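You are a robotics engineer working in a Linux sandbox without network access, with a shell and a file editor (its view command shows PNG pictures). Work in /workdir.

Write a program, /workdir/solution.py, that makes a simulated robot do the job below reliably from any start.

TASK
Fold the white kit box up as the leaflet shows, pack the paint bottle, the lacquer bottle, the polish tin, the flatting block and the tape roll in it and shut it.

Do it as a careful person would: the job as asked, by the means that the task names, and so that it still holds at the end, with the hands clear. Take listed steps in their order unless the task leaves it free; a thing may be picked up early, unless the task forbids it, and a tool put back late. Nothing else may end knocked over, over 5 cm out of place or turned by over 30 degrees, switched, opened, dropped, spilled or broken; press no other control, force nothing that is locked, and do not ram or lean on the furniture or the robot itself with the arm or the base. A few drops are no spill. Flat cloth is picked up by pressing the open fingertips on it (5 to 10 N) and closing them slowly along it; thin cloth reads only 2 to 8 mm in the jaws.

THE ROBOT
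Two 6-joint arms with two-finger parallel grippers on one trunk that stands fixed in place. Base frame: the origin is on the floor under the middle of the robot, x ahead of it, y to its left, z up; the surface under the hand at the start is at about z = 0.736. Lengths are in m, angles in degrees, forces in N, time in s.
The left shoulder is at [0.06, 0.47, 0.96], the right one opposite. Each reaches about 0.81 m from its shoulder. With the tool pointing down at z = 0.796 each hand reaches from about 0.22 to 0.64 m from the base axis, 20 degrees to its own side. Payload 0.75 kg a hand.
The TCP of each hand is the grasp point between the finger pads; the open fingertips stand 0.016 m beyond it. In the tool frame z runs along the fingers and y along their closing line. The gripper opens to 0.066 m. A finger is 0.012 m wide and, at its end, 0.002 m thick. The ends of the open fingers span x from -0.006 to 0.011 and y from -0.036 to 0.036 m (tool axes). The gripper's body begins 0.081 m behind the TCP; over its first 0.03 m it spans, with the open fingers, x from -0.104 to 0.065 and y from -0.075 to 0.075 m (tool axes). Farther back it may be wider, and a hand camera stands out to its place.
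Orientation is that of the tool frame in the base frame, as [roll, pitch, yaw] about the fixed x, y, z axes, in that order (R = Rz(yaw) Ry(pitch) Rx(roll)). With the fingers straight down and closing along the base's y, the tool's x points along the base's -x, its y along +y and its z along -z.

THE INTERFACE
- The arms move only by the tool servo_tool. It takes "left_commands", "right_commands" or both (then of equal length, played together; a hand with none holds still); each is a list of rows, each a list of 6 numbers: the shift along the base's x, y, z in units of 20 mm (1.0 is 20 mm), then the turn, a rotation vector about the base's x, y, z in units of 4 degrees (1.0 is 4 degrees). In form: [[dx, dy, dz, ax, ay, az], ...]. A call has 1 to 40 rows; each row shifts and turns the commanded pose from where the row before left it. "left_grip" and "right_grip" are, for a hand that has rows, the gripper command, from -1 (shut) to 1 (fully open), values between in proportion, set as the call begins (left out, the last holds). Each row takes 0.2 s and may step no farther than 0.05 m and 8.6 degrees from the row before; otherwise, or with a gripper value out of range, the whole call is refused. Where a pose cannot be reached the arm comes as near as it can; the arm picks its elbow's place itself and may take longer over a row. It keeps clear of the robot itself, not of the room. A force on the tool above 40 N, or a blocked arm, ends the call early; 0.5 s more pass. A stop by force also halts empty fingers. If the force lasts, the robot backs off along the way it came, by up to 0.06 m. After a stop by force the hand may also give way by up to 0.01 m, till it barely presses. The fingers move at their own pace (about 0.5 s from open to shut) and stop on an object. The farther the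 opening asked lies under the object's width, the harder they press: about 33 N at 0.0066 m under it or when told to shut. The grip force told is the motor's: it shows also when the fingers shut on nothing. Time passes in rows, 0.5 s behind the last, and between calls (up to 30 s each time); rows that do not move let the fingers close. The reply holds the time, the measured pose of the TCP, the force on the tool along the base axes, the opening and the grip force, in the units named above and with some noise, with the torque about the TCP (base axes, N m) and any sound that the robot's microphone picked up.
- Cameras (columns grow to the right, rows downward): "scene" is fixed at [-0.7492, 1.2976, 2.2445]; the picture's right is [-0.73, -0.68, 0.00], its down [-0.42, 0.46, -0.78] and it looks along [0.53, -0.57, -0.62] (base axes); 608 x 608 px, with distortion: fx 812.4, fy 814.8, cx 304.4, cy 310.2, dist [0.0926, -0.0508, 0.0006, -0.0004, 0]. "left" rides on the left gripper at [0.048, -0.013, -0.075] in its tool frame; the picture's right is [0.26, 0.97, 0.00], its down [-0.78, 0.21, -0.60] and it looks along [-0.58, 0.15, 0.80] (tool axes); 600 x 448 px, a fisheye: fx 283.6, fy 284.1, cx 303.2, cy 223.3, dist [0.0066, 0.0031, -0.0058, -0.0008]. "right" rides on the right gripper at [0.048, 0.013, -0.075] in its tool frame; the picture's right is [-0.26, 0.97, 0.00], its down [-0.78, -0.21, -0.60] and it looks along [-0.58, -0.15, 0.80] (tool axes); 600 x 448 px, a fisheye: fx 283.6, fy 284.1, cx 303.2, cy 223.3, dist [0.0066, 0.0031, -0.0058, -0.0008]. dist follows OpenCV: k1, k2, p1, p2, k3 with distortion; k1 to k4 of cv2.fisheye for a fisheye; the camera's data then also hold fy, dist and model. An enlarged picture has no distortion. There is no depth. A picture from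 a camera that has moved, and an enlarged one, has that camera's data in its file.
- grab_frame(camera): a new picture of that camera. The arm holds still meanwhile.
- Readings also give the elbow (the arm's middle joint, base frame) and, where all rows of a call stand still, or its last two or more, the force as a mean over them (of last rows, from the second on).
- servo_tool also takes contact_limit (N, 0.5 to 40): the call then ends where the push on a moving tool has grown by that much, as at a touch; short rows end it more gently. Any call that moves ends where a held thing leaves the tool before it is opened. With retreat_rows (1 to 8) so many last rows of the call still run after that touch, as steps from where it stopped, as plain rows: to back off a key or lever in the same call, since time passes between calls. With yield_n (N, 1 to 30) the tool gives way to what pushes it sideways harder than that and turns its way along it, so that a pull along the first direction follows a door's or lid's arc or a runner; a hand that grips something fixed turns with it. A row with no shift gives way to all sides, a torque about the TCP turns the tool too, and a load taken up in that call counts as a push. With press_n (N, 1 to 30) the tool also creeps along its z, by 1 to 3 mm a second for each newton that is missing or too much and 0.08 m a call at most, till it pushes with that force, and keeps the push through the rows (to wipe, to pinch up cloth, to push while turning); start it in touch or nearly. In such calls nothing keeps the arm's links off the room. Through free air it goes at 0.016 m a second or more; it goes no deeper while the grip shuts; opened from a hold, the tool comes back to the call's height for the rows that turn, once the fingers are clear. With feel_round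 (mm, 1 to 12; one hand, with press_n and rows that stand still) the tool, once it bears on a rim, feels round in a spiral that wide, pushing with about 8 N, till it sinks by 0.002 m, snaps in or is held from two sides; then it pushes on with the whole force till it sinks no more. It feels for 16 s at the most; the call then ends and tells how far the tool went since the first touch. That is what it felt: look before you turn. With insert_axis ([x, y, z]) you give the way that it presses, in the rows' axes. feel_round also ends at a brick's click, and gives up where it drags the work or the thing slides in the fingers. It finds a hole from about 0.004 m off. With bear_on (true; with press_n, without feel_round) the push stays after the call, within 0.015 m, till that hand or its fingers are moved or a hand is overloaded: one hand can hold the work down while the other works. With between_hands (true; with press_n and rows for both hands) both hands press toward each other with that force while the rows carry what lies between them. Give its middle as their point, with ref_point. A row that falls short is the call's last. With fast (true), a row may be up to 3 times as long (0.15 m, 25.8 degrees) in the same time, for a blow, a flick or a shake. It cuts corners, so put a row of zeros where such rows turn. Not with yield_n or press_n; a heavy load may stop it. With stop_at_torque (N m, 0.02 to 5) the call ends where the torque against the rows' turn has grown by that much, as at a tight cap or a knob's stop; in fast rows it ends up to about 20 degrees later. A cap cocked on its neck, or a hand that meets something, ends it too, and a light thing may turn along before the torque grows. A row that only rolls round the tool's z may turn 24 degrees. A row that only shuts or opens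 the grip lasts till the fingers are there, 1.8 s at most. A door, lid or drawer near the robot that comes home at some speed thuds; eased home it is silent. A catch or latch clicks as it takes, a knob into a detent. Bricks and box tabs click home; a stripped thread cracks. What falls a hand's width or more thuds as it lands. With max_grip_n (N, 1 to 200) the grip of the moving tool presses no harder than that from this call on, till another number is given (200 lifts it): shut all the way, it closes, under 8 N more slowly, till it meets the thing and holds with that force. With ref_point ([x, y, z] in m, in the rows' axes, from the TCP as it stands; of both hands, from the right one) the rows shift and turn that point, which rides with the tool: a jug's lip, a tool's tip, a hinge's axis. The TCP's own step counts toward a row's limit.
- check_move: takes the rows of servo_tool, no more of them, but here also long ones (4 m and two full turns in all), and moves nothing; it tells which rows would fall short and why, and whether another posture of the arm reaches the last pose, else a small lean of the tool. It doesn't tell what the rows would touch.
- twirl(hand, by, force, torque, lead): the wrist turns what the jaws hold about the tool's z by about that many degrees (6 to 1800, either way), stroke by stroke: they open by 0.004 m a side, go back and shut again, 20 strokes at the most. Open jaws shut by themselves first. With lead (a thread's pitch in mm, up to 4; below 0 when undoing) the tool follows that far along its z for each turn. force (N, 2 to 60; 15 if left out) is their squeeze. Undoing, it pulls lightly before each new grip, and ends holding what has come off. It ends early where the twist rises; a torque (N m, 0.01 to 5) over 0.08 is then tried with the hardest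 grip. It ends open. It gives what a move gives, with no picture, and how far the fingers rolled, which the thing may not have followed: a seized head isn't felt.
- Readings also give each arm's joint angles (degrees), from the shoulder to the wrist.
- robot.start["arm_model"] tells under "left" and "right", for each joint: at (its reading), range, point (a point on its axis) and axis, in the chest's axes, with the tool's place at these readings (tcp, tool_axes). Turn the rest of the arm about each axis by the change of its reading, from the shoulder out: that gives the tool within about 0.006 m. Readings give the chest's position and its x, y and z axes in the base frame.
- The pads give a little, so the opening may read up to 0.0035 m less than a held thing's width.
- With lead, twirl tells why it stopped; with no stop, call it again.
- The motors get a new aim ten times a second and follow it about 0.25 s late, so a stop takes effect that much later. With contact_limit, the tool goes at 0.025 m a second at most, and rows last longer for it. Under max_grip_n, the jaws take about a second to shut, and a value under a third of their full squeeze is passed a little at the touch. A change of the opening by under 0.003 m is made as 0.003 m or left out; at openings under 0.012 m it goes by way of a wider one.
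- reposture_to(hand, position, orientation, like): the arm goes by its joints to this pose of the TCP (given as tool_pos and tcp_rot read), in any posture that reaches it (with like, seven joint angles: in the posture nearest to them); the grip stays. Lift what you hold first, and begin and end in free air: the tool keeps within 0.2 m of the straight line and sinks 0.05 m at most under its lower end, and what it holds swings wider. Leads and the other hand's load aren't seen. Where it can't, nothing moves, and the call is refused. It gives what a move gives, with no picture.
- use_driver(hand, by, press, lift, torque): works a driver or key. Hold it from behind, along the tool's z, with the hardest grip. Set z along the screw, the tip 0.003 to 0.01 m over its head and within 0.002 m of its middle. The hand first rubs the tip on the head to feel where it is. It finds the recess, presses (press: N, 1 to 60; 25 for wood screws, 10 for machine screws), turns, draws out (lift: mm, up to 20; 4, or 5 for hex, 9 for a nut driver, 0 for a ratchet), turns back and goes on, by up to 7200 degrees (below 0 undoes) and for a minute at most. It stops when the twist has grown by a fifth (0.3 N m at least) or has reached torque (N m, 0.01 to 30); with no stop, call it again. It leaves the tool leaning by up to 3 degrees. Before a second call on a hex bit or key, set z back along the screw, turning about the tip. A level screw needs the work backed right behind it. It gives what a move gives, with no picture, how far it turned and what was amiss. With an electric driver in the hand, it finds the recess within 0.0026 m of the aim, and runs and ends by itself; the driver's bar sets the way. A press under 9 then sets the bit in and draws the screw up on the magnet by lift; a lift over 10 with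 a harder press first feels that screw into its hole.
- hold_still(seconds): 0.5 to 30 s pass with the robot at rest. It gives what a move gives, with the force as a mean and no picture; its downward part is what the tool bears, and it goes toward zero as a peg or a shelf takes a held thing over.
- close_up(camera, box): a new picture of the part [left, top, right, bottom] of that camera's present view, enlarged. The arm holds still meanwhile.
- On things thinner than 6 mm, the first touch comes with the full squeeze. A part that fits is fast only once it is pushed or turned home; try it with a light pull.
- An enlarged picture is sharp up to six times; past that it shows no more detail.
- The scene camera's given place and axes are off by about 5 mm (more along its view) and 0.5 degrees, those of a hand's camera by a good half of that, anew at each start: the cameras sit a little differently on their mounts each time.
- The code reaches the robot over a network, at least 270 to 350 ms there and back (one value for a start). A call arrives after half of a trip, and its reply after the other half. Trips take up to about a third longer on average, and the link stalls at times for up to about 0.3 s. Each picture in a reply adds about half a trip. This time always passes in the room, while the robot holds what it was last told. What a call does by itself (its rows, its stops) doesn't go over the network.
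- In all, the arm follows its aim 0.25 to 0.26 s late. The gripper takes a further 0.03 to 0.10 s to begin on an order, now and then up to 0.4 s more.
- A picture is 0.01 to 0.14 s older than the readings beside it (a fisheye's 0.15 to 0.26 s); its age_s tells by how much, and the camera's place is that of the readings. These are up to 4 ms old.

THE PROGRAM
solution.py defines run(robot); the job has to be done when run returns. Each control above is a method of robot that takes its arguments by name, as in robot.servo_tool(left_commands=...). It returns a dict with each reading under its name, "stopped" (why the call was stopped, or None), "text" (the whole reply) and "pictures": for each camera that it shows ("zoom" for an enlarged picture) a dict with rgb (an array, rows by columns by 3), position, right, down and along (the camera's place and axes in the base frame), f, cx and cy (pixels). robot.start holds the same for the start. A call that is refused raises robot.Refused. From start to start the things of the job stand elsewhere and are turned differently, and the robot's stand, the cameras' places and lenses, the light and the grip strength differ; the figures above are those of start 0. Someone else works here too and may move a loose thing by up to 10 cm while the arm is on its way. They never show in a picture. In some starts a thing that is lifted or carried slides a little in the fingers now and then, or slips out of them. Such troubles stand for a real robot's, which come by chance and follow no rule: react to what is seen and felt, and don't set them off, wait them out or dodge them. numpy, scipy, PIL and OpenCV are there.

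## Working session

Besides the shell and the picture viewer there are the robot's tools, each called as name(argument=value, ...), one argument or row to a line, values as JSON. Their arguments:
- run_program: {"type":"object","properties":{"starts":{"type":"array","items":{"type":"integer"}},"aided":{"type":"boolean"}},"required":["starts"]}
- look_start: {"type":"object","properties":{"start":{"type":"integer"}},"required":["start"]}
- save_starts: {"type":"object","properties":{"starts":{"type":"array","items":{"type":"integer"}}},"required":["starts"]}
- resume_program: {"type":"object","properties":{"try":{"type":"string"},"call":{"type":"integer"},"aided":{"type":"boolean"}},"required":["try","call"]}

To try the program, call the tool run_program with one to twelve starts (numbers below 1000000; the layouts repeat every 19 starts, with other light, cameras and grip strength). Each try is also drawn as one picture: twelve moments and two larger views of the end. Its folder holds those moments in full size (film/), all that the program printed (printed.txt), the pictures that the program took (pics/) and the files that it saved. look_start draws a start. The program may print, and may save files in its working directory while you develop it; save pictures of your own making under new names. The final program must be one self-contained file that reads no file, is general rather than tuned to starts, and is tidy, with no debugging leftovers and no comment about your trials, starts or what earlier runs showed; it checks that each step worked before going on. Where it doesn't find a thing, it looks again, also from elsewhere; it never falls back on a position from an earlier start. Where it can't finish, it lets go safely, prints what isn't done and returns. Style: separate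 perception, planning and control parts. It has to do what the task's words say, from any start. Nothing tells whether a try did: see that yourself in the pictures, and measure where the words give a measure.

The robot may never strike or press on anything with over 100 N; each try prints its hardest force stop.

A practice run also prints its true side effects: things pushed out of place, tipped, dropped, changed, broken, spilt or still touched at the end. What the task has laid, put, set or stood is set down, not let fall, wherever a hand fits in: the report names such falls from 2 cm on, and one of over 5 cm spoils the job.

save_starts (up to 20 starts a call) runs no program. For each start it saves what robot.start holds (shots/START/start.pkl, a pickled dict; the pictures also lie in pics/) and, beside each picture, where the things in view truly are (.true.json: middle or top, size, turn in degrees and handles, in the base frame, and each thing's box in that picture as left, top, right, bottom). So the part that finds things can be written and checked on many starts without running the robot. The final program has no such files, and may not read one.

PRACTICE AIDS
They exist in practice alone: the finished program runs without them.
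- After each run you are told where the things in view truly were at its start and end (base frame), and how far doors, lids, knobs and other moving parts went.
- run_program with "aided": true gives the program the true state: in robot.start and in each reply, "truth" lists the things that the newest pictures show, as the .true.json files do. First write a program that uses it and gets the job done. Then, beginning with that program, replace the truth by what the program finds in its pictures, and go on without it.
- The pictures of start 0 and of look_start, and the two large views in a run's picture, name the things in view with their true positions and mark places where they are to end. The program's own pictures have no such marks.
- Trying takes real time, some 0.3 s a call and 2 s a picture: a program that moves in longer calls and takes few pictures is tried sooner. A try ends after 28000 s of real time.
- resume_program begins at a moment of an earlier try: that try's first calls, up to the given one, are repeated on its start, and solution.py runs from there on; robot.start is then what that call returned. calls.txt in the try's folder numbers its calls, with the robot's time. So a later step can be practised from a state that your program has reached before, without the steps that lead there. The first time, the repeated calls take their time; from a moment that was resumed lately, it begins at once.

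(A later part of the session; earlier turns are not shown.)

```bash
cd /workdir && ls && wc -l src/* dev/* && cat src/a_base.py
```

```text
__pycache__
dev
exp
old
pics
runs
shots
solution.py
src
start0
    160 src/a_base.py
    134 src/b1_box.py
    182 src/b2_see.py
    124 src/b3_items.py
     68 src/b4_scene.py
    224 src/c1_fold.py
    121 src/c2_pack.py
    163 src/d_control.py
      0 dev/__pycache__
      5 dev/build.sh
     46 dev/calfit.py
     18 dev/calmodel.py
      2 dev/cat.sh
    734 dev/core.py
    394 dev/core2.py
     41 dev/data.py
     58 dev/dry.py
     22 dev/geom.py
     17 dev/id.py
     28 dev/id2.py
     18 dev/id3.py
     30 dev/kin.py
     19 dev/lay.py
     70 dev/lib0.py
     11 dev/mont.py
      9 dev/rect.py
      4 dev/show.sh
     68 dev/solid.py
     32 dev/spy.py
     18 dev/t_items.py
     16 dev/top.py
   2836 totalwc: dev/__pycache__: Is a directory
```

```bash
cd /workdir && cat src/b1_box.py
```

```text
# ============================================================== box model
# Box frame: x across the base, y from the front wall toward the lid, z up from the card's middle plane.
# A panel is given as it lies in the flat blank; "+" and "-" name the panels at positive and negative x.

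CARD = 3.0


def mirrored(half):
    return half + [(-x, y) for x, y in reversed(half)]


def make_panels():
    """name: (parent, a point on the crease, the crease's axis, outline)."""
    panels = {
        "base": (None, None, None, mirrored([(96.5, -86.5), (96.5, 86.5)])),
        "front": ("base", (0, -86.5), -X, mirrored([(98, -137.7), (98, -86.5)])),
        "rim": ("front", (0, -137.7), -X, mirrored([(93.7, -144.5), (94, -137.7)])),
        "inner": ("rim", (0, -144.5), -X, mirrored([(36, -194.5), (37.5, -197.5), (69.5, -197.5), (71, -194.5),
                                                    (90.5, -194.5), (93.7, -144.5)])),
        "back": ("base", (0, 86.5), X, mirrored([(96.5, 86.5), (96.5, 137.4)])),
        "lid": ("back", (0, 137.4), X, mirrored([(92, 137.4), (92, 300.4)])),
        "flap": ("lid", (0, 300.4), X, mirrored([(86.7, 300.4), (75.5, 342)])),
    }
    for s, sign in ((1, "+"), (-1, "-")):
        outlines = {
            "side": ("base", (96.5, 0), -s * Y, [(96.5, -83.5), (147.3, -83.5), (147.3, 83.5), (96.5, 83.5)]),
            "front ear": ("side" + sign, (0, -83), -X,
                          [(99.8, -144.3), (135.5, -144.3), (145.3, -124.5), (145.3, -83), (99.8, -83)]),
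            "back ear": ("side" + sign, (0, 83), X,
                         [(99.8, 83), (145.5, 83), (145.5, 121), (135.5, 140.3), (99.8, 140.3)]),
            "wing": ("lid", (92, 0), -s * Y, [(92, 143.3), (100, 144), (108, 149), (117, 159), (126, 173),
                                              (134.5, 190), (134.5, 277), (92, 293)]),
        }
        for name, (parent, point, axis, outline) in outlines.items():
            panels[name + sign] = (parent, (s * point[0], point[1]), axis, [(s * x, y) for x, y in outline][::s])
    return {n: (parent, None if p is None else np.r_[p, 0.0], axis, np.array(outline, float))
            for n, (parent, p, axis, outline) in panels.items()}


PANELS = make_panels()
SLOTS = [np.array([(36, -83.3), (36, -79), (71, -79), (71, -83.3)]) - (shift, 0) for shift in (0, 107)]
PATTERN_CORNER, PATTERN_CELL = np.array([-150.0, -200.0]), 0.25


def make_pattern():
    """A raster of the blank that holds each panel's number, and -1 off the card."""
    pattern = np.full((2200, 1200), -1, np.int8)
    for number, outline in list(enumerate(p[3] for p in PANELS.values())) + [(-1, slot) for slot in SLOTS]:
        cv2.fillPoly(pattern, [np.round((outline - PATTERN_CORNER) / PATTERN_CELL).astype(np.int32)], number)
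    return pattern


PATTERN = make_pattern()


def panel_at(points):
    cells = np.clip((points[..., :2] - PATTERN_CORNER) / PATTERN_CELL + 0.5, 0, (1199, 2199)).astype(int)
    return PATTERN[cells[..., 1], cells[..., 0]]


def make_edges(spacing=4.0):
    """Points along all edges: panel number, point, outward normal, and face (1 or -1 at a cut, 0 at a crease)."""
    edges = []
    for number, outline in list(enumerate(p[3] for p in PANELS.values())) + [(0, slot) for slot in SLOTS]:
        for a, b in zip(outline, np.roll(outline, -1, axis=0)):
            count = int(np.linalg.norm(b - a) / spacing)
            normal = np.cross(unit(np.r_[b - a, 0]), Z)
            for share in (np.arange(count) + 0.5) / count if count > 1 else []:
                point = np.r_[a + (b - a) * share, 0]
                neighbour = panel_at(point + normal * 0.8)
                faces = (1, -1) if neighbour < 0 else (0,) if neighbour < number else ()
                edges += [(number, point + Z * face * CARD / 2, normal, face) for face in faces]
    return [np.array(column) for column in zip(*edges)]


EDGE_PANEL, EDGE_POINT, EDGE_NORMAL, EDGE_FACE = make_edges()


class Box:
    """Where the box lies and how far each crease is folded (degrees).

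    With side -1 the lid lies to the right and the frame is mirrored, so x still points away from the robot.
    """

    def __init__(self, spot, height, side, folds=None):
        self.spot, self.height, self.side = np.array(spot, float), height, side  # spot: x, y, yaw
        self.folds = dict.fromkeys(PANELS, 0.0) | (folds or {})
        self.place = pose((spot[0], spot[1], height), turn(Z, spot[2]) * (1, side, 1))

    def changed(self, by=(0, 0, 0), folds=None):
        return Box(self.spot + by, self.height, self.side, self.folds | (folds or {}))

    @cached_property
    def poses(self):
        """For each panel, the transform from the flat blank to the base frame."""
        poses = {}
        for name, (parent, point, axis, _) in PANELS.items():
            poses[name] = self.place if parent is None else poses[parent] @ about(point, axis, self.folds[name])
        return np.array(list(poses.values()))

    def carry(self, panels, points):
        return np.einsum("nij,nj->ni", self.poses[panels, :3, :3], points) + self.poses[panels, :3, 3]

    def depth(self, eye, points):
        """How far from the eye the line of sight through each point first meets card."""
        eyes = np.einsum("kji,kj->ki", self.poses[:, :3, :3], eye - self.poses[:, :3, 3])[:, None]
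        rays = unit(points - eye) @ self.poses[:, :3, :3]
        lengths = -eyes[..., 2] / (rays[..., 2] + 1e-12)
        met = panel_at(eyes + rays * lengths[..., None]) == np.arange(len(PANELS))[:, None]
        return np.where(met & (lengths > 0), lengths, np.inf).min(axis=0)

    def edges(self, eye, band=1.5):
        """The edge points that show as a step from white to dark, with this wide a band on either side.

        Returns their panels, their places and the directions toward the dark side.
        """
        points = self.carry(EDGE_PANEL, EDGE_POINT)
        normals = self.carry(EDGE_PANEL, EDGE_POINT + EDGE_NORMAL) - points
        ups, rays = self.poses[EDGE_PANEL, :3, 2], unit(points - eye)
        faces = ups * EDGE_FACE[:, None]
        cut_width = -dot(normals, rays) * CARD * (EDGE_FACE != 0)
        darkward = unit(np.cross(np.cross(ups, normals), rays))
        darkward *= np.sign(dot(darkward, np.where(cut_width[:, None] > 0, -faces, normals)))[:, None]
        points = points + darkward * (EDGE_FACE == 0)[:, None] * CARD / 2
        dark = cut_width > band * 0.8
        kept = np.flatnonzero(dark | (dot(faces, rays) <= 0))
        points, step = points[kept], darkward[kept] * (band + 1)
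        shown = ((self.depth(eye, points) > np.linalg.norm(points - eye, axis=1) - 4)
                 & np.isfinite(self.depth(eye, points - step)) & (dark[kept] | np.isinf(self.depth(eye, points + step))))
        return EDGE_PANEL[kept[shown]], points[shown], darkward[kept[shown]]
```

```bash
cd /workdir && cat src/b2_see.py
```

```text
# ============================================================== perception: pictures

def disc(radius):
    return cv2.getStructuringElement(cv2.MORPH_ELLIPSE, (2 * radius + 1,) * 2)


class View:
    """A picture of a hand's fisheye camera, with the arm's joint readings and the camera's place."""

    def __init__(self, picture, hand, q):
        self.hand, self.q = hand, q
        u, _, vt = np.linalg.svd(np.stack([picture[k] for k in ("right", "down", "along")], axis=1))
        self.place = pose(np.array(picture["position"]) * 1000, u @ vt)
        self.mount = inverse(forward(hand, q)) @ self.place
        self.focal = np.array([picture["f"], picture["fy"]])
        self.middle = np.array([picture["cx"], picture["cy"]])
        self.dist = picture["dist"]
        rgb = cv2.GaussianBlur(np.asarray(picture["rgb"], np.float32), (0, 0), 0.6)
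        least = rgb.min(axis=2)
        self.light = rgb / np.median(rgb[least >= np.percentile(least, 97)], axis=0)  # 1 where it is white
        self.shade = self.light.min(axis=2)
        robot = cv2.morphologyEx(np.uint8(self.light.max(axis=2) < 0.3), cv2.MORPH_OPEN, disc(3))
        robot[[0, -1]], robot[:, [0, -1]] = 1, 1
        self.clear = np.float32(1 - cv2.dilate(robot, disc(6)))

    @property
    def eye(self):
        return self.place[:3, 3]

    def project(self, points, place=None):
        p = apply(inverse(self.place if place is None else place), points)
        r = np.hypot(p[..., 0], p[..., 1]) + 1e-9
        angle, k = np.arctan2(r, p[..., 2]), self.dist
        a2 = np.minimum(angle * angle, 1.7)
        scale = angle / r * (1 + a2 * (k[0] + a2 * (k[1] + a2 * (k[2] + a2 * k[3]))))
        return p[..., :2] * scale[..., None] * self.focal + self.middle


def sample(image, pixels):
    return cv2.remap(image, np.asarray(pixels, np.float32), None, cv2.INTER_LINEAR)


# ============================================================== perception: the box

def edge_evidence(view, bright, dark):
    """For each row of point pairs, how strongly the picture shows steps from white to dark between them."""
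    bright, dark = view.project(bright), view.project(dark)
    white = sample(view.shade, bright)
    step = np.clip((white - sample(view.shade, dark)) / (0.1 + 0.3 * white), 0, 1) * (white > 0.42)
    return ((step - 0.3) * sample(view.clear, bright) * sample(view.clear, dark)).sum(axis=1)


def search_spot(views, box, reach, swing, band):
    """The box, moved by up to reach and turned by up to swing, where its outline fits the pictures best."""
    shifts, yaws = grid(around(reach, band), around(reach, band), [0]), around(swing, band / 3)
    scores = np.zeros((len(yaws), len(shifts)))
    for view in views:
        _, points, darkward = box.edges(view.eye, band)
        every = len(points) // 100 + 1
        for k, yaw in enumerate(yaws if len(points) else []):
            turned = about(box.place[:3, 3], Z, yaw)
            scores[k] += every * edge_evidence(view, *(apply(turned, (points + darkward * d)[::every]) + shifts[:, None]
                                                       for d in (-band, band)))
    k, i = np.unravel_index(scores.argmax(), scores.shape)
    return box.changed((*shifts[i, :2], yaws[k]))


def search_folds(views, box, choices):
    """The box with that choice of folds which fits the pictures best."""
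    def score(candidate):
        edges = [(view, *candidate.edges(view.eye)) for view in views]
        return sum(edge_evidence(view, [points - darkward * 1.5], [points + darkward * 1.5])[0]
                   for view, _, points, darkward in edges if len(points))
    return max((box.changed(folds=folds) for folds in choices), key=score)


class Matches:
    """The steps from white to dark that a picture shows within some pixels of the box's edges."""

    def __init__(self, view, box, reach, place):
        panels, points, darkward = box.edges(place[:3, 3], max(1.5, reach / 4))
        pixels = view.project(points, place)
        along = view.project(points + np.cross(darkward, unit(points - place[:3, 3])), place) - pixels
        normals = unit(along[:, ::-1] * (1, -1))
        normals *= np.sign(dot(normals, view.project(points + darkward, place) - pixels))[:, None]
        offsets = around(reach + 1, 0.5)
        lines = pixels[:, None] + normals[:, None] * offsets[:, None]
        shade, clear = sample(view.shade, lines), sample(view.clear, lines)[:, 2:-2] > 0.99
        steps = (shade[:, :-4] - shade[:, 4:]) * clear * (shade[:, :-4] > 0.42)
        best = (steps * np.exp(-0.3 * (offsets[2:-2] / reach) ** 2))[:, 1:-1].argmax(axis=1) + 1
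        before, peak, after = (steps[np.arange(len(best)), best + k] for k in (-1, 0, 1))
        offset = offsets[best + 2] + np.clip((after - before) / np.maximum(2 * peak - before - after, 1e-5), -2, 2) / 4
        found = peak > 0.1
        self.view, self.expected = view, clear[:, clear.shape[1] // 2].sum()
        self.panels, self.normals = panels[found], normals[found]
        self.pixels = (pixels + normals * offset[:, None])[found]
        poses = box.poses[self.panels]
        self.points = np.einsum("nji,nj->ni", poses[:, :3, :3], points[found] - poses[:, :3, 3])

    def misses(self, box, place=None):
        return dot(self.view.project(box.carry(self.panels, self.points), place) - self.pixels, self.normals)


def fit_camera(view, box):
    """Where the camera must be for the box to look as it does, that place's covariance, and how well it fits."""
    values = np.zeros(6)
    for reach in (24, 16, 10, 6, 4, 3):
        matches = Matches(view, box, reach, view.place @ nudge(values))
        fit = least_squares(lambda v: np.r_[matches.misses(box, view.place @ nudge(v)), v * reach / 100], values,
                            loss="cauchy", f_scale=reach / 6, max_nfev=12)
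        values = fit.x
    hits = (np.abs(fit.fun[:-6]) < 1.2).sum()
    spread = np.linalg.inv(fit.jac.T @ fit.jac + np.eye(6) * 1e-4)
    return view.place @ nudge(values), spread, hits / max(matches.expected, 80)


def fit_box(views, box, loose):
    """The box with its spot and the loose creases fitted to the pictures, and the share of its edges that fit."""
    def changed(values):
        return box.changed(values[:3], {name: box.folds[name] + v for name, v in zip(loose, values[3:])})

    def misses(values):
        candidate = changed(values)
        return np.concatenate([m.misses(candidate) for m in matches])

    values, doubt = np.zeros(3 + len(loose)), np.array([5, 5, 2] + [6] * len(loose))
    for reach in (8, 5, 3):
        matches = [Matches(view, changed(values), reach, view.place) for view in views]
        scale = reach / 3
        values = least_squares(lambda v: np.r_[np.arcsinh(misses(v) / scale), v / doubt], values, max_nfev=8).x
    return changed(values), (np.abs(misses(values)) < 2).sum() / max(sum(m.expected for m in matches), 50)


# ============================================================== perception: the arms' errors

ARM_DOUBT = np.array([3.0] * 6 + [3, 3, 6, 0.35, 0.35, 0.35] + [3, 3, 1.5, 0.2, 0.2, 0.1])
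SIGHTING_NOISE = np.diag([0.4] * 3 + [0.1] * 3) ** 2


class Calibration:
    """Each arm's joint offsets, camera mount and footing, fitted to pictures of the flat blank."""

    def __init__(self):
        self.errors = {hand: np.zeros(18) for hand in HANDS}
        self.blanks = []  # one for each spot at which the blank has lain
        self.sightings = []

    def tip(self, hand, q):
        errors = self.errors[hand]
        footing = pose(SHOULDER[hand]) @ nudge(errors[12:]) @ pose(-SHOULDER[hand])
        return footing @ forward(hand, q + np.radians(errors[:6]))

    def camera(self, view):
        return self.tip(view.hand, view.q) @ view.mount @ nudge(self.errors[view.hand][6:12])

    def count(self, hand):
        return sum(view.hand == hand for view, *_ in self.sightings)

    def add(self, view, blank, camera, spread):
        """Take in that the camera has this place if the newest blank lies as given."""
        weight = np.linalg.inv(np.linalg.cholesky(spread + SIGHTING_NOISE))
        self.sightings.append((view, len(self.blanks) - 1, inverse(blank.place) @ camera, weight))
        self.refit()

    def unpack(self, values):
        self.errors = dict(zip(HANDS, values[:36].reshape(2, 18)))
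        self.blanks = [Box(spot, values[36], self.blanks[0].side) for spot in values[37:].reshape(-1, 3)]

    def misses(self, values):
        self.unpack(values)
        parts = [self.errors[hand] / ARM_DOUBT for hand in HANDS]
        for view, number, camera, weight in self.sightings:
            shift, spin = gap(np.eye(4), inverse(self.blanks[number].place @ camera) @ self.camera(view))
            miss = weight @ np.r_[shift, np.degrees(spin)]
            parts.append(miss / (1 + miss @ miss / 36) ** 0.25)
        return np.concatenate(parts)

    def refit(self):
        values = np.concatenate([*self.errors.values(), [self.blanks[0].height], *(b.spot for b in self.blanks)])
        self.unpack(least_squares(self.misses, values, method="lm", ftol=1e-3).x)
```

```bash
cd /workdir && cat src/b3_items.py src/b4_scene.py
```

```text
# ============================================================== perception: the things to pack and the table

def colour_maps(view):
    """For each colour that matters, which pixels have it."""
    hue, saturation, value = cv2.split(cv2.cvtColor(view.light, cv2.COLOR_RGB2HSV))

    def tinted(first, last, least_saturation, least_value):
        return ((hue - first) % 360 < last - first) & (saturation > least_saturation) & (value > least_value)

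    maps = {"red": tinted(-28, 26, 0.5, 0.42), "orange": tinted(0, 85, 0.12, 0.42), "yellow": tinted(34, 78, 0.42, 0.5),
            "blue": tinted(165, 245, 0.15, 0.3), "table": tinted(165, 245, 0.22, 0.22),
            "purple": tinted(249, 320, 0.28, 0.38), "black": value < 0.3}
    white = (saturation < 0.25) & (value > 0.45)
    green = view.light[..., 1]
    sky = maps["blue"] & (green > 1.25 * np.median(np.r_[green[maps["table"]], 0.5]))
    maps |= {"paint": white | sky, "lacquer": white | maps["orange"], "ground": white & ~maps["orange"] | maps["table"]}
    return {name: np.float32(mask) for name, mask in maps.items()}


def strip(x0, x1, y0, y1):
    return lambda x, y: np.minimum(np.minimum(x - x0, x1 - x), np.minimum(y - y0, y1 - y))


def ring(inner, outer):
    return lambda x, y: np.minimum(np.hypot(x, y) - inner, outer - np.hypot(x, y))


def fringe(shape, near, far):
    return lambda x, y: np.minimum(-shape(x, y) - near, far + shape(x, y))


def bottle_zones(body, border):
    """Zones of a top view: (colour, weight, height, shape); a weight below 0 means that the colour is absent."""
    cap = strip(15, 36, -5.5, 5.5)
    return [(body, 1, 22, strip(-35, 9, -9, 9)), (border, 0.6, 22, strip(-37, 11, 9, 12)),
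            (border, 0.6, 22, strip(-37, 11, -12, -9)), (border, 0.6, 22, strip(-38, -34, -11, 11)),
            ("black", 1, 13, cap), ("black", -2, 13, fringe(cap, 6, 10)),
            ("ground", 1.5, 22, fringe(strip(-38, 38, -12, 12), 8, 18))]


def plain_zones(colour, height, shape, outline):
    return [(colour, 1, height, shape), (colour, -1.5, height, fringe(shape, 0, 6)),
            ("ground", 1.5, height, fringe(outline, 8, 18))]


class Kind(NamedTuple):
    """A thing to pack; its own x runs along its length."""
    length: float
    width: float
    height: float
    period: float  # the turn after which it looks the same; 0 if it is round
    hold: float  # where along its length it is gripped
    zones: list


KINDS = {
    "paint bottle": Kind(76, 24, 22, 360, -10, bottle_zones("paint", "blue")),
    "lacquer bottle": Kind(76, 24, 22, 360, -10, bottle_zones("lacquer", "orange")),
    "polish tin": Kind(51, 51, 20, 0, 0, plain_zones("red", 20, *[ring(-9, 25.5)] * 2)),
    "flatting block": Kind(64, 32, 20, 180, 0, plain_zones("yellow", 20, *[strip(-32, 32, -16, 16)] * 2)),
    "tape roll": Kind(54, 54, 18, 0, 0, plain_zones("purple", 18, ring(20.5, 27), ring(-9, 27))),
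}


class Item(NamedTuple):
    point: np.ndarray  # the middle of its underside
    yaw: float
    score: float


def top_view(view, image, cells, height):
    return sample(image, view.project(np.dstack([cells, np.full(cells.shape[:2], height)])))


def cell_grid(middle, reach, cell):
    offsets = around(reach, cell)
    return (grid(offsets, offsets) + middle[:2]).reshape(len(offsets), -1, 2)


def match_item(view, maps, kind, middle, reach, cell, yaws):
    cells, kernel = cell_grid(middle, reach, cell), cell_grid(np.zeros(2), 56, cell)
    tops = {zone: top_view(view, maps[zone[0]], cells, middle[2] + zone[1]) for zone in {z[::2] for z in kind.zones}}
    best = Item(middle, 0.0, 0.0)
    for yaw in yaws:
        score = 1.0
        for colour, weight, height, shape in kind.zones:
            mask = np.clip(shape(kernel @ (cos(yaw), sin(yaw)), kernel @ (-sin(yaw), cos(yaw))) / cell + 0.5, 0, 1)
            share = cv2.filter2D(tops[colour, height], -1, np.float32(mask / mask.sum()), borderType=cv2.BORDER_CONSTANT)
            score = score * np.clip(share if weight > 0 else 1 - share, 0, 1) ** abs(weight)
        if score.max() > best.score:
            best = Item(np.r_[cells.reshape(-1, 2)[score.argmax()], middle[2]], yaw, score.max())
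    return best


def find_item(view, kind, middle, reach):
    """The best match of a thing that lies at the height of this point, within reach of it."""
    maps = colour_maps(view)
    rough = match_item(view, maps, kind, middle, reach + 56, 3, np.arange(0, kind.period or 1, 12))
    return match_item(view, maps, kind, rough.point, 62, 1, rough.yaw + around(9 if kind.period else 0, 1.5))


class Table:
    """Where the pictures show bare table top, with the blank and the things to pack taken as absent."""

    CELL = 5.0

    def __init__(self, views, blank, items):
        self.cells = cell_grid(np.array([450.0, 0.0]), 850, self.CELL)
        bare = np.zeros(self.cells.shape[:2], bool)
        for view in views:
            near = np.linalg.norm(self.cells - view.eye[:2], axis=-1) < 2.2 * (view.eye[2] - blank.height)
            bare |= near & (top_view(view, colour_maps(view)["table"] * view.clear, self.cells, blank.height) > 0.9)
        loose = panel_at((self.cells - blank.spot[:2]) @ blank.place[:2, :2]) >= 0
        for item in items:
            loose |= np.linalg.norm(self.cells - item.point[:2], axis=-1) < 42
        bare = cv2.morphologyEx(np.uint8(bare) | cv2.dilate(np.uint8(loose), disc(1)), cv2.MORPH_CLOSE, disc(4))
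        self.room = cv2.distanceTransform(bare, cv2.DIST_L2, 5) * self.CELL

    def room_at(self, points):
        """The distance from these points to the table's edge or to anything else on it."""
        index = np.clip((points[..., :2] - self.cells[0, 0]) / self.CELL + 0.5, 0, len(self.cells) - 1).astype(int)
        return self.room[index[..., 0], index[..., 1]]


# ============================================================== perception: what is known so far

class Scene:
    """The arms' errors, the box, the things to pack and the table, as last seen."""

    def __init__(self):
        self.calibration = Calibration()
        self.box = None
        self.items = {}
        self.table = None

    def see_blank(self, view):
        """Find the flat blank in this picture and refine the calibration by it."""
        calibration = self.calibration
        view.place = calibration.camera(view)
        for blank in self.blank_guesses(view):
            camera, spread, fit = fit_camera(view, blank)
            if fit > 0.7:
                moved = calibration.count(view.hand) > 3 and np.linalg.norm((blank.spot - self.box.spot)[:2]) > 20
                if self.box is None or moved:
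                    calibration.blanks.append(blank)
                calibration.add(view, blank, camera, spread)
                self.box = calibration.blanks[-1]
                return

    def blank_guesses(self, view):
        if self.box is not None:
            yield search_spot([view], self.box, 50, 8, 7)
        for blank in [self.box] if self.box else [Box((440, 0, 0), ROUGH_TABLE_HEIGHT, side) for side in (1, -1)]:
            yield search_spot([view], search_spot([view], blank, 260, 64, 16), 20, 6, 6)

    def see_box(self, views, searches):
        """Follow the box, trying each list of folds in turn. False if the pictures don't bear the result out."""
        loose = sorted({name for choices in searches for name in choices[0]}
                       | {name for name in ("side+", "side-") if self.box.folds[name] > 45})
        best, best_fit = None, 0.0
        for reach, swing, band in ((10, 3, 2.5), (40, 10, 6), (130, 30, 10)):
            box = search_spot(views, self.box, reach, swing, band)
            box = fit_box(views, search_spot(views, box, band, band / 2, 2), loose)[0]
            for choices in searches:
                box = search_folds(views, box, choices)
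            box, fit = fit_box(views, box, loose)
            if fit > best_fit:
                best, best_fit = box, fit
            if fit > 0.7:
                break
        if best_fit > 0.55:
            self.box = best
        return best_fit > 0.55

    def see_item(self, name, views, reach=None):
        """Find a thing within reach of where it was, or anywhere in the pictures."""
        found = []
        for view in views:
            middle = view.eye if reach is None else self.items[name].point
            found.append(find_item(view, KINDS[name], self.ground_under(middle), reach or 400))
        item = max(found, key=lambda i: i.score)
        if item.score < (0.5 if reach is None else 0.33):
            return False
        self.items[name] = item._replace(point=self.ground_under(item.point))
        return True

    def ground_under(self, point):
        """The point of the table, or of card that lies on it, under this one."""
        low = np.r_[point[:2], self.box.height + 4]
        return low - Z * (4 - CARD / 2 if self.box.depth(low, low[None] - Z)[0] < 6 else 4 + CARD / 2)
```

```bash
cd /workdir && cat src/c1_fold.py
```

```text
# ============================================================== planning: what the arms can do

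HAND_CORNERS = np.array([(0, 75, -100), (0, -75, -100), (-115, 24, -115), (-115, -24, -115), (62, 0, -100)])


def strain(hand, tip):
    """0 for a tip pose that the arm takes with ease, well clear of the trunk; more, the farther it is from that."""
    q = np.degrees(joints_for(hand, tip))
    beyond = (q[1] - 66, 18 - q[2], 20 - q[4], q[4] - 118, abs(q[5]) - 163, 180 - apply(tip, HAND_CORNERS)[:, 0].min())
    return sum(max(b, 0) for b in beyond)


class Stop(NamedTuple):
    """A pose for the tip, and the force (N) that it is to push with there."""
    tip: np.ndarray
    push: np.ndarray = np.zeros(3)

    def placed(self, frame):
        """This stop of a frame that may be mirrored, in the base frame."""
        return Stop(frame @ self.tip * (1, np.sign(np.linalg.det(frame)), 1, 1), frame[:3, :3] @ self.push)


def at(point, axes, contact=(0, 0, 0), push=(0, 0, 0)):
    """The stop that puts a point of the hand (contact, in tool axes from the tip) here."""
    return Stop(pose(point, axes) @ pose(-np.array(contact)), np.array(push, float))


def own_side(hand, origin):
    """A frame in which stops laid out for the right hand serve this hand."""
    return pose(origin, np.diag([1, -np.sign(SHOULDER[hand][1]), 1]))


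def survey_stops(hand, shift):
    """Stops from which a hand's camera sees its half of the table."""
    stops = [at((x, -380 + shift, 290), aim((lean, 0, -1), -X)) for x, lean in ((330, -0.2), (430, 0), (510, 0.2))]
    return [stop.placed(own_side(hand, Z * ROUGH_TABLE_HEIGHT)) for stop in stops]


def calibration_stops(hand, blank):
    """Stops from which a hand's camera sees the blank, in postures like those of the work."""
    x, y, z = apply(blank.place, Y * 70)
    frame = own_side(hand, (np.clip(x, 350, 430), y if y * SHOULDER[hand][1] > 0 else 0, z))
    return [at(point, aim((*lean, -1), under)).placed(frame) for point, lean, under in (
        ((0, -150, 150), (0.1, 0.1), -Y), ((-80, -90, 70), (0, 0.2), -Y), ((70, -110, 70), (0.1, 0.5), -Y),
        ((40, -120, 120), (-0.2, 0.3), X - Y), ((0, -20, 90), (0.15, 0.7), -Y), ((0, -150, 70), (0.1, 1.1), -Y),
        ((20, -60, 110), (0.5, 0.4), -X - Y), ((-90, -80, 90), (0.05, 0.9), -X), ((-100, -130, 110), (0, 0.1), -X))]


# ============================================================== planning: folding
# All in the box frame. The front hand works from the front wall's side, the back hand from the lid's.

FRONT, BACK = 0, 1
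WALL_HEIGHT = 53.0


def lookout(role, x=0.0):
    """Where a hand waits over its end of the tray and looks at it."""
    toward = 1 if role == FRONT else -1
    return at((x, -150 * toward, 130), aim((0.1, 0.28 * toward, -1), -toward * Y))


def lid_lookout(x=0.0):
    return at((x, 345, 150), aim((0.05, -0.4, -1), -Y))


class Hold(NamedTuple):
    """A hand's shut fingertips pinning the card to the table."""
    role: int
    point: tuple
    along: tuple
    under: tuple

    def stop(self, height, force=0.0):
        return at((*self.point, height), aim(self.along, np.array(self.under)), push=-Z * force)


class Leaf(NamedTuple):
    """A panel that lies flat and is raised with the inner face of one open finger."""
    hold: Hold
    lookout: Stop
    hinge: np.ndarray  # the point of the crease in line with where the edge is pried
    out: np.ndarray  # from there to the free edge
    width: float  # the hand's opening
    under: np.ndarray
    leans: tuple  # of the fingers along the crease: to pry, to bend
    shift: np.ndarray  # from where it is pried to where it is bent
    wanted: tuple  # the least angle that will do, and the one to try for
    bends: tuple  # how far it is bent at first, and at most

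    def stop(self, lean, out, up, push=(0, 0, 0), shift=0.0):
        outward = unit(self.out)
        axes = turn(np.cross(Z, outward), 5) @ aim(lean - Z, self.under)
        corner = (-6 * np.sign(axes[2, 0]), np.sign(axes[:, 1] @ outward) * self.width / 2, 0)
        return at(self.hinge + shift + outward * out + Z * up, axes, corner, push)

    def pry(self, lean_factor=1.0):
        """Stops that jam the finger against the cut edge and take it up by friction, and the push that pins it."""
        length, lean, outward = np.linalg.norm(self.out), self.leans[0] * lean_factor, unit(self.out)
        to_hold = np.r_[self.hold.point, 0] - self.hinge - self.out
        jam = 8 * to_hold / -(to_hold @ outward)
        stops = [self.stop(lean, length + 11, 6), self.stop(lean, length + 7, -1.5),
                 self.stop(lean, length + 7, -1.5, -3 * Z), self.stop(lean, length, -1.5, jam - 5 * Z)]
        for a in (4, 8, 16, 24, 32, 45):
            push = jam * cos(a) + Z * (2 - 8 * sin(a)) + min(3, 0.2 * a) * (Z * cos(a) - outward * sin(a))
            stops.append(self.stop(lean, length * cos(a) - 8 * min(1, a / 15) ** 0.5, length * sin(a) - 1.5, push))
        return stops + [self.stop(lean, length + 12, length * 0.6)]

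    def bend(self, now, angle, lean_factor=1.0):
        """Stops that push the raised panel over to this angle, and those that let it spring back."""
        length, lean, outward = np.linalg.norm(self.out), self.leans[1] * lean_factor, unit(self.out)
        arm = length - 12
        there = [(length + 10, 4, Z * 0)] + [(arm, 6, Z * 0)] * (now < 45)
        there += [(arm * cos(a), arm * sin(a), 3 * (Z * cos(a) - outward * sin(a)))
                  for a in np.linspace(30, angle, int(angle / 25) + 1)]
        back = [(0, arm, Z * 0), (arm * 0.7, arm, Z * 0), (length * 0.9, arm, Z * 0), (length * 0.9, 75, Z * 0)]
        return [[self.stop(lean, *values, shift=self.shift) for values in way] for way in (there, back)]


LEAVES = {
    "side+": Leaf(Hold(BACK, (-40, -5), (0.2, -0.6, -1), (0, 1, 0)), lookout(FRONT, 60), np.array([96.5, -65, 0]),
                  51 * X, 60, -Y, (0.2 * Y, 0.6 * Y), 10 * Y, (68, 77), (145, 150)),
    "side-": Leaf(Hold(BACK, (35, -5), (0.15, -0.7, -1), (-1, 1, 0)), lookout(FRONT, -60), np.array([-96.5, -20, 0]),
                  -51 * X, 60, -Y, (0.2 * Y, 0.2 * Y), -35 * Y, (68, 77), (145, 150)),
    "inner": Leaf(Hold(BACK, (0, 64), (0.1, -0.6, -1), (0, 1, 0)), at((20, -215, 130), aim((0.1, 0.2, -1), -Y)),
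                  np.array([0, -133.5, 0]), -61 * Y, 50, -X, (0.02 * X, 0.02 * X), 0 * X, (6, 6), (0, 0)),
    "wing+": Leaf(Hold(FRONT, (-20, 203), (0.15, 0.7, -1), (0, -1, 0)), lid_lookout(40), np.array([92, 255, 0]),
                  42.5 * X, 50, -Y, (-0.2 * Y, -0.2 * Y), 5 * Y, (84, 90), (160, 170)),
    "wing-": Leaf(Hold(FRONT, (45, 203), (0.15, 0.7, -1), (0, -1, 0)), lid_lookout(-40), np.array([-92, 255, 0]),
                  -42.5 * X, 50, -Y, (-0.2 * Y, -0.2 * Y), 5 * Y, (84, 90), (160, 170)),
    # The flap is creased only in part: its spring against the front wall is what keeps the lid shut.
    "flap": Leaf(Hold(FRONT, (0, 190), (0.15, 0.7, -1), (0, -1, 0)), at((-10, 400, 110), aim((0.05, -0.6, -1), -X)),
                 np.array([10, 300.4, 0]), 41.6 * Y, 50, -X, (0.1 * X, 0.1 * X), 20 * X, (42, 48), (98, 135)),
}
EAR_HOLDS = {"front": Hold(BACK, (0, 68), (0.1, -0.65, -1), (0, 1, 0)),
             "back": Hold(FRONT, (0, -68), (0.05, 0.65, -1), (0, -1, 0))}
FLOOR_HOLD = Hold(FRONT, (0, 10), (0.1, 0.5, -1), (0, -1, 0))
DRAG_HOLDS = (Hold(FRONT, (0, -110), (0.15, 0.6, -1), (0, -1, 0)), Hold(BACK, (0, 170), (0.15, -0.6, -1), (0, 1, 0)))


def ear_ways(name, angle, width):
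    """Stops that sweep an ear inward, low down where that doesn't tip its side, and those that let it go."""
    s, t = 1 if name[-1] == "+" else -1, 1 if name.startswith("back") else -1
    arm = 43 - t

    def stop(a, back=0.0, height=None):
        face = np.array([-s * cos(a), -t * sin(a), 0])
        lean = np.array([0.03 * (s < 0), -t * (np.interp(a, (0, 90), (0.15, 0.4)) if s < 0 and t < 0 else 0.55), 0])
        share = np.clip((a - 60) / 50 if s < 0 else (a - 100) / 40, 0, 1)
        under = turn(Z, s * t * np.interp(a, (105, 150), (0, 48))) @ (t * Y)
        axes = aim(lean * (1 - share) + face * 0.5 * share - Z, under)
        point = (s * (98 - arm * sin(a)), t * (83 + arm * cos(a) + back),
                 height or np.interp(a, (0, 60, 110, 150), (12, 13, 16, 10)))
        return at(point - face * (1.5 + 6 * abs(axes[:, 0] @ face)), axes, (0, s * t * width / 2, 0))

    return ([stop(a) for a in (-40, 0, 20, 40, 65, 90, 110, 125, 138, angle)],
            [stop(130), stop(110), stop(90), stop(90, 22), stop(90, 40, 75)])


PINCH_X = 45.0  # in line with a tab
RIM_HOLD = Hold(BACK, (-55, -81), (0.25, -0.5, -1), (0, 1, 0))


def front_wall_way(width):
    """Stops that get one finger under the pried inner wall and curl the front wall up against the ears."""
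    def curled(a):
        return (PINCH_X, -86.5 - 51.2 * cos(a) - 6.8 * cos(1.5 * a) - 37 * cos(2 * a) - 2 * sin(2 * a),
                51.2 * sin(a) + 6.8 * sin(1.5 * a) + 37 * sin(2 * a) - 2 * cos(2 * a))
    points = [(PINCH_X, -210, 20), (PINCH_X, -203, 3), (PINCH_X, -188, 6)] + [curled(a) for a in (15, 30, 45, 55, 75, 85)]
    return [at(point, aim((0, 0.56, -1), -X), (0, -width / 2, 0)) for point in points]


def roll_over_stages():
    """(stop, opening): one finger backs the front wall while the other wraps the inner wall round the ears."""
    stages = []
    for outer, inner in (((-90, 30), (-47, 55)), ((-89, 28), (-45, 40)), ((-89, 24), (-50, 28)),
                         ((-89, 19), (-60, 19)), ((-88, 17), (-78, 17))):
        outer, inner = np.array([PINCH_X, *outer]), np.array([PINCH_X, *inner])
        axes = aim(np.cross(inner - outer, X), -X)
        stages.append((at((outer + inner) / 2, axes, push=-4 * Z), np.linalg.norm(inner - outer)))
    return stages


def wall_grip():
    return at((0, -82, 28), aim((0.05, 0, -1), -X))


def on_lid(panel, y, z, back, lid, flap=0.0):
    """Where a point of the lid or its flap is at these folds."""
    box = Box((0, 0, 0), 0, 1, {"back": back, "lid": lid, "flap": flap})
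    return apply(box.poses[list(PANELS).index(panel)], (0, y, z))


def flap_grip(back, lid, flap, pull=0.0):
    axes = turn(X, back + lid + flap - 90) @ aim((0.05, 0, -1), -X)
    return at(on_lid("flap", 322, 0, back, lid, flap), axes, push=pull * turn(X, back + lid) @ Y)


def tray_stop(y, z):
    """Both open fingertips against the front wall, so that the tray can't slide."""
    return at((0, y, z), aim((0.1, 1.2, -1), -Y), (-5, 0, 0))


def behind_lid(back, lid, lean, along, width, off=3.0):
    """One fingertip on the lid's outside, so far along it from its crease."""
    return at(on_lid("lid", 137.4 + along, -off, back, lid), aim((0.05, -lean, -1), -X), (0, -width / 2, 0))


TUCK_WIDTH = 32.0


def tuck(lid, tilt, along=144.0, off=0.0):
    """The upper fingertip on the lid, the lower one holding the flap in so that it clears the front wall."""
    axes = turn(X, tilt + lid - 90) @ aim((0.05, 0, -1), -X)
    return at(on_lid("lid", 137.4 + along, -1.5 - off, 90.3, lid), axes, (0, TUCK_WIDTH / 2, 0))


def on_top(height, force=0.0):
    return at((0, -45, height), aim((0.1, 0.3, -1), -Y), push=-Z * force)


def angles(name, low, high, step=2.5):
    return [{name: a} for a in np.arange(low, high + 0.1, step)]
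```

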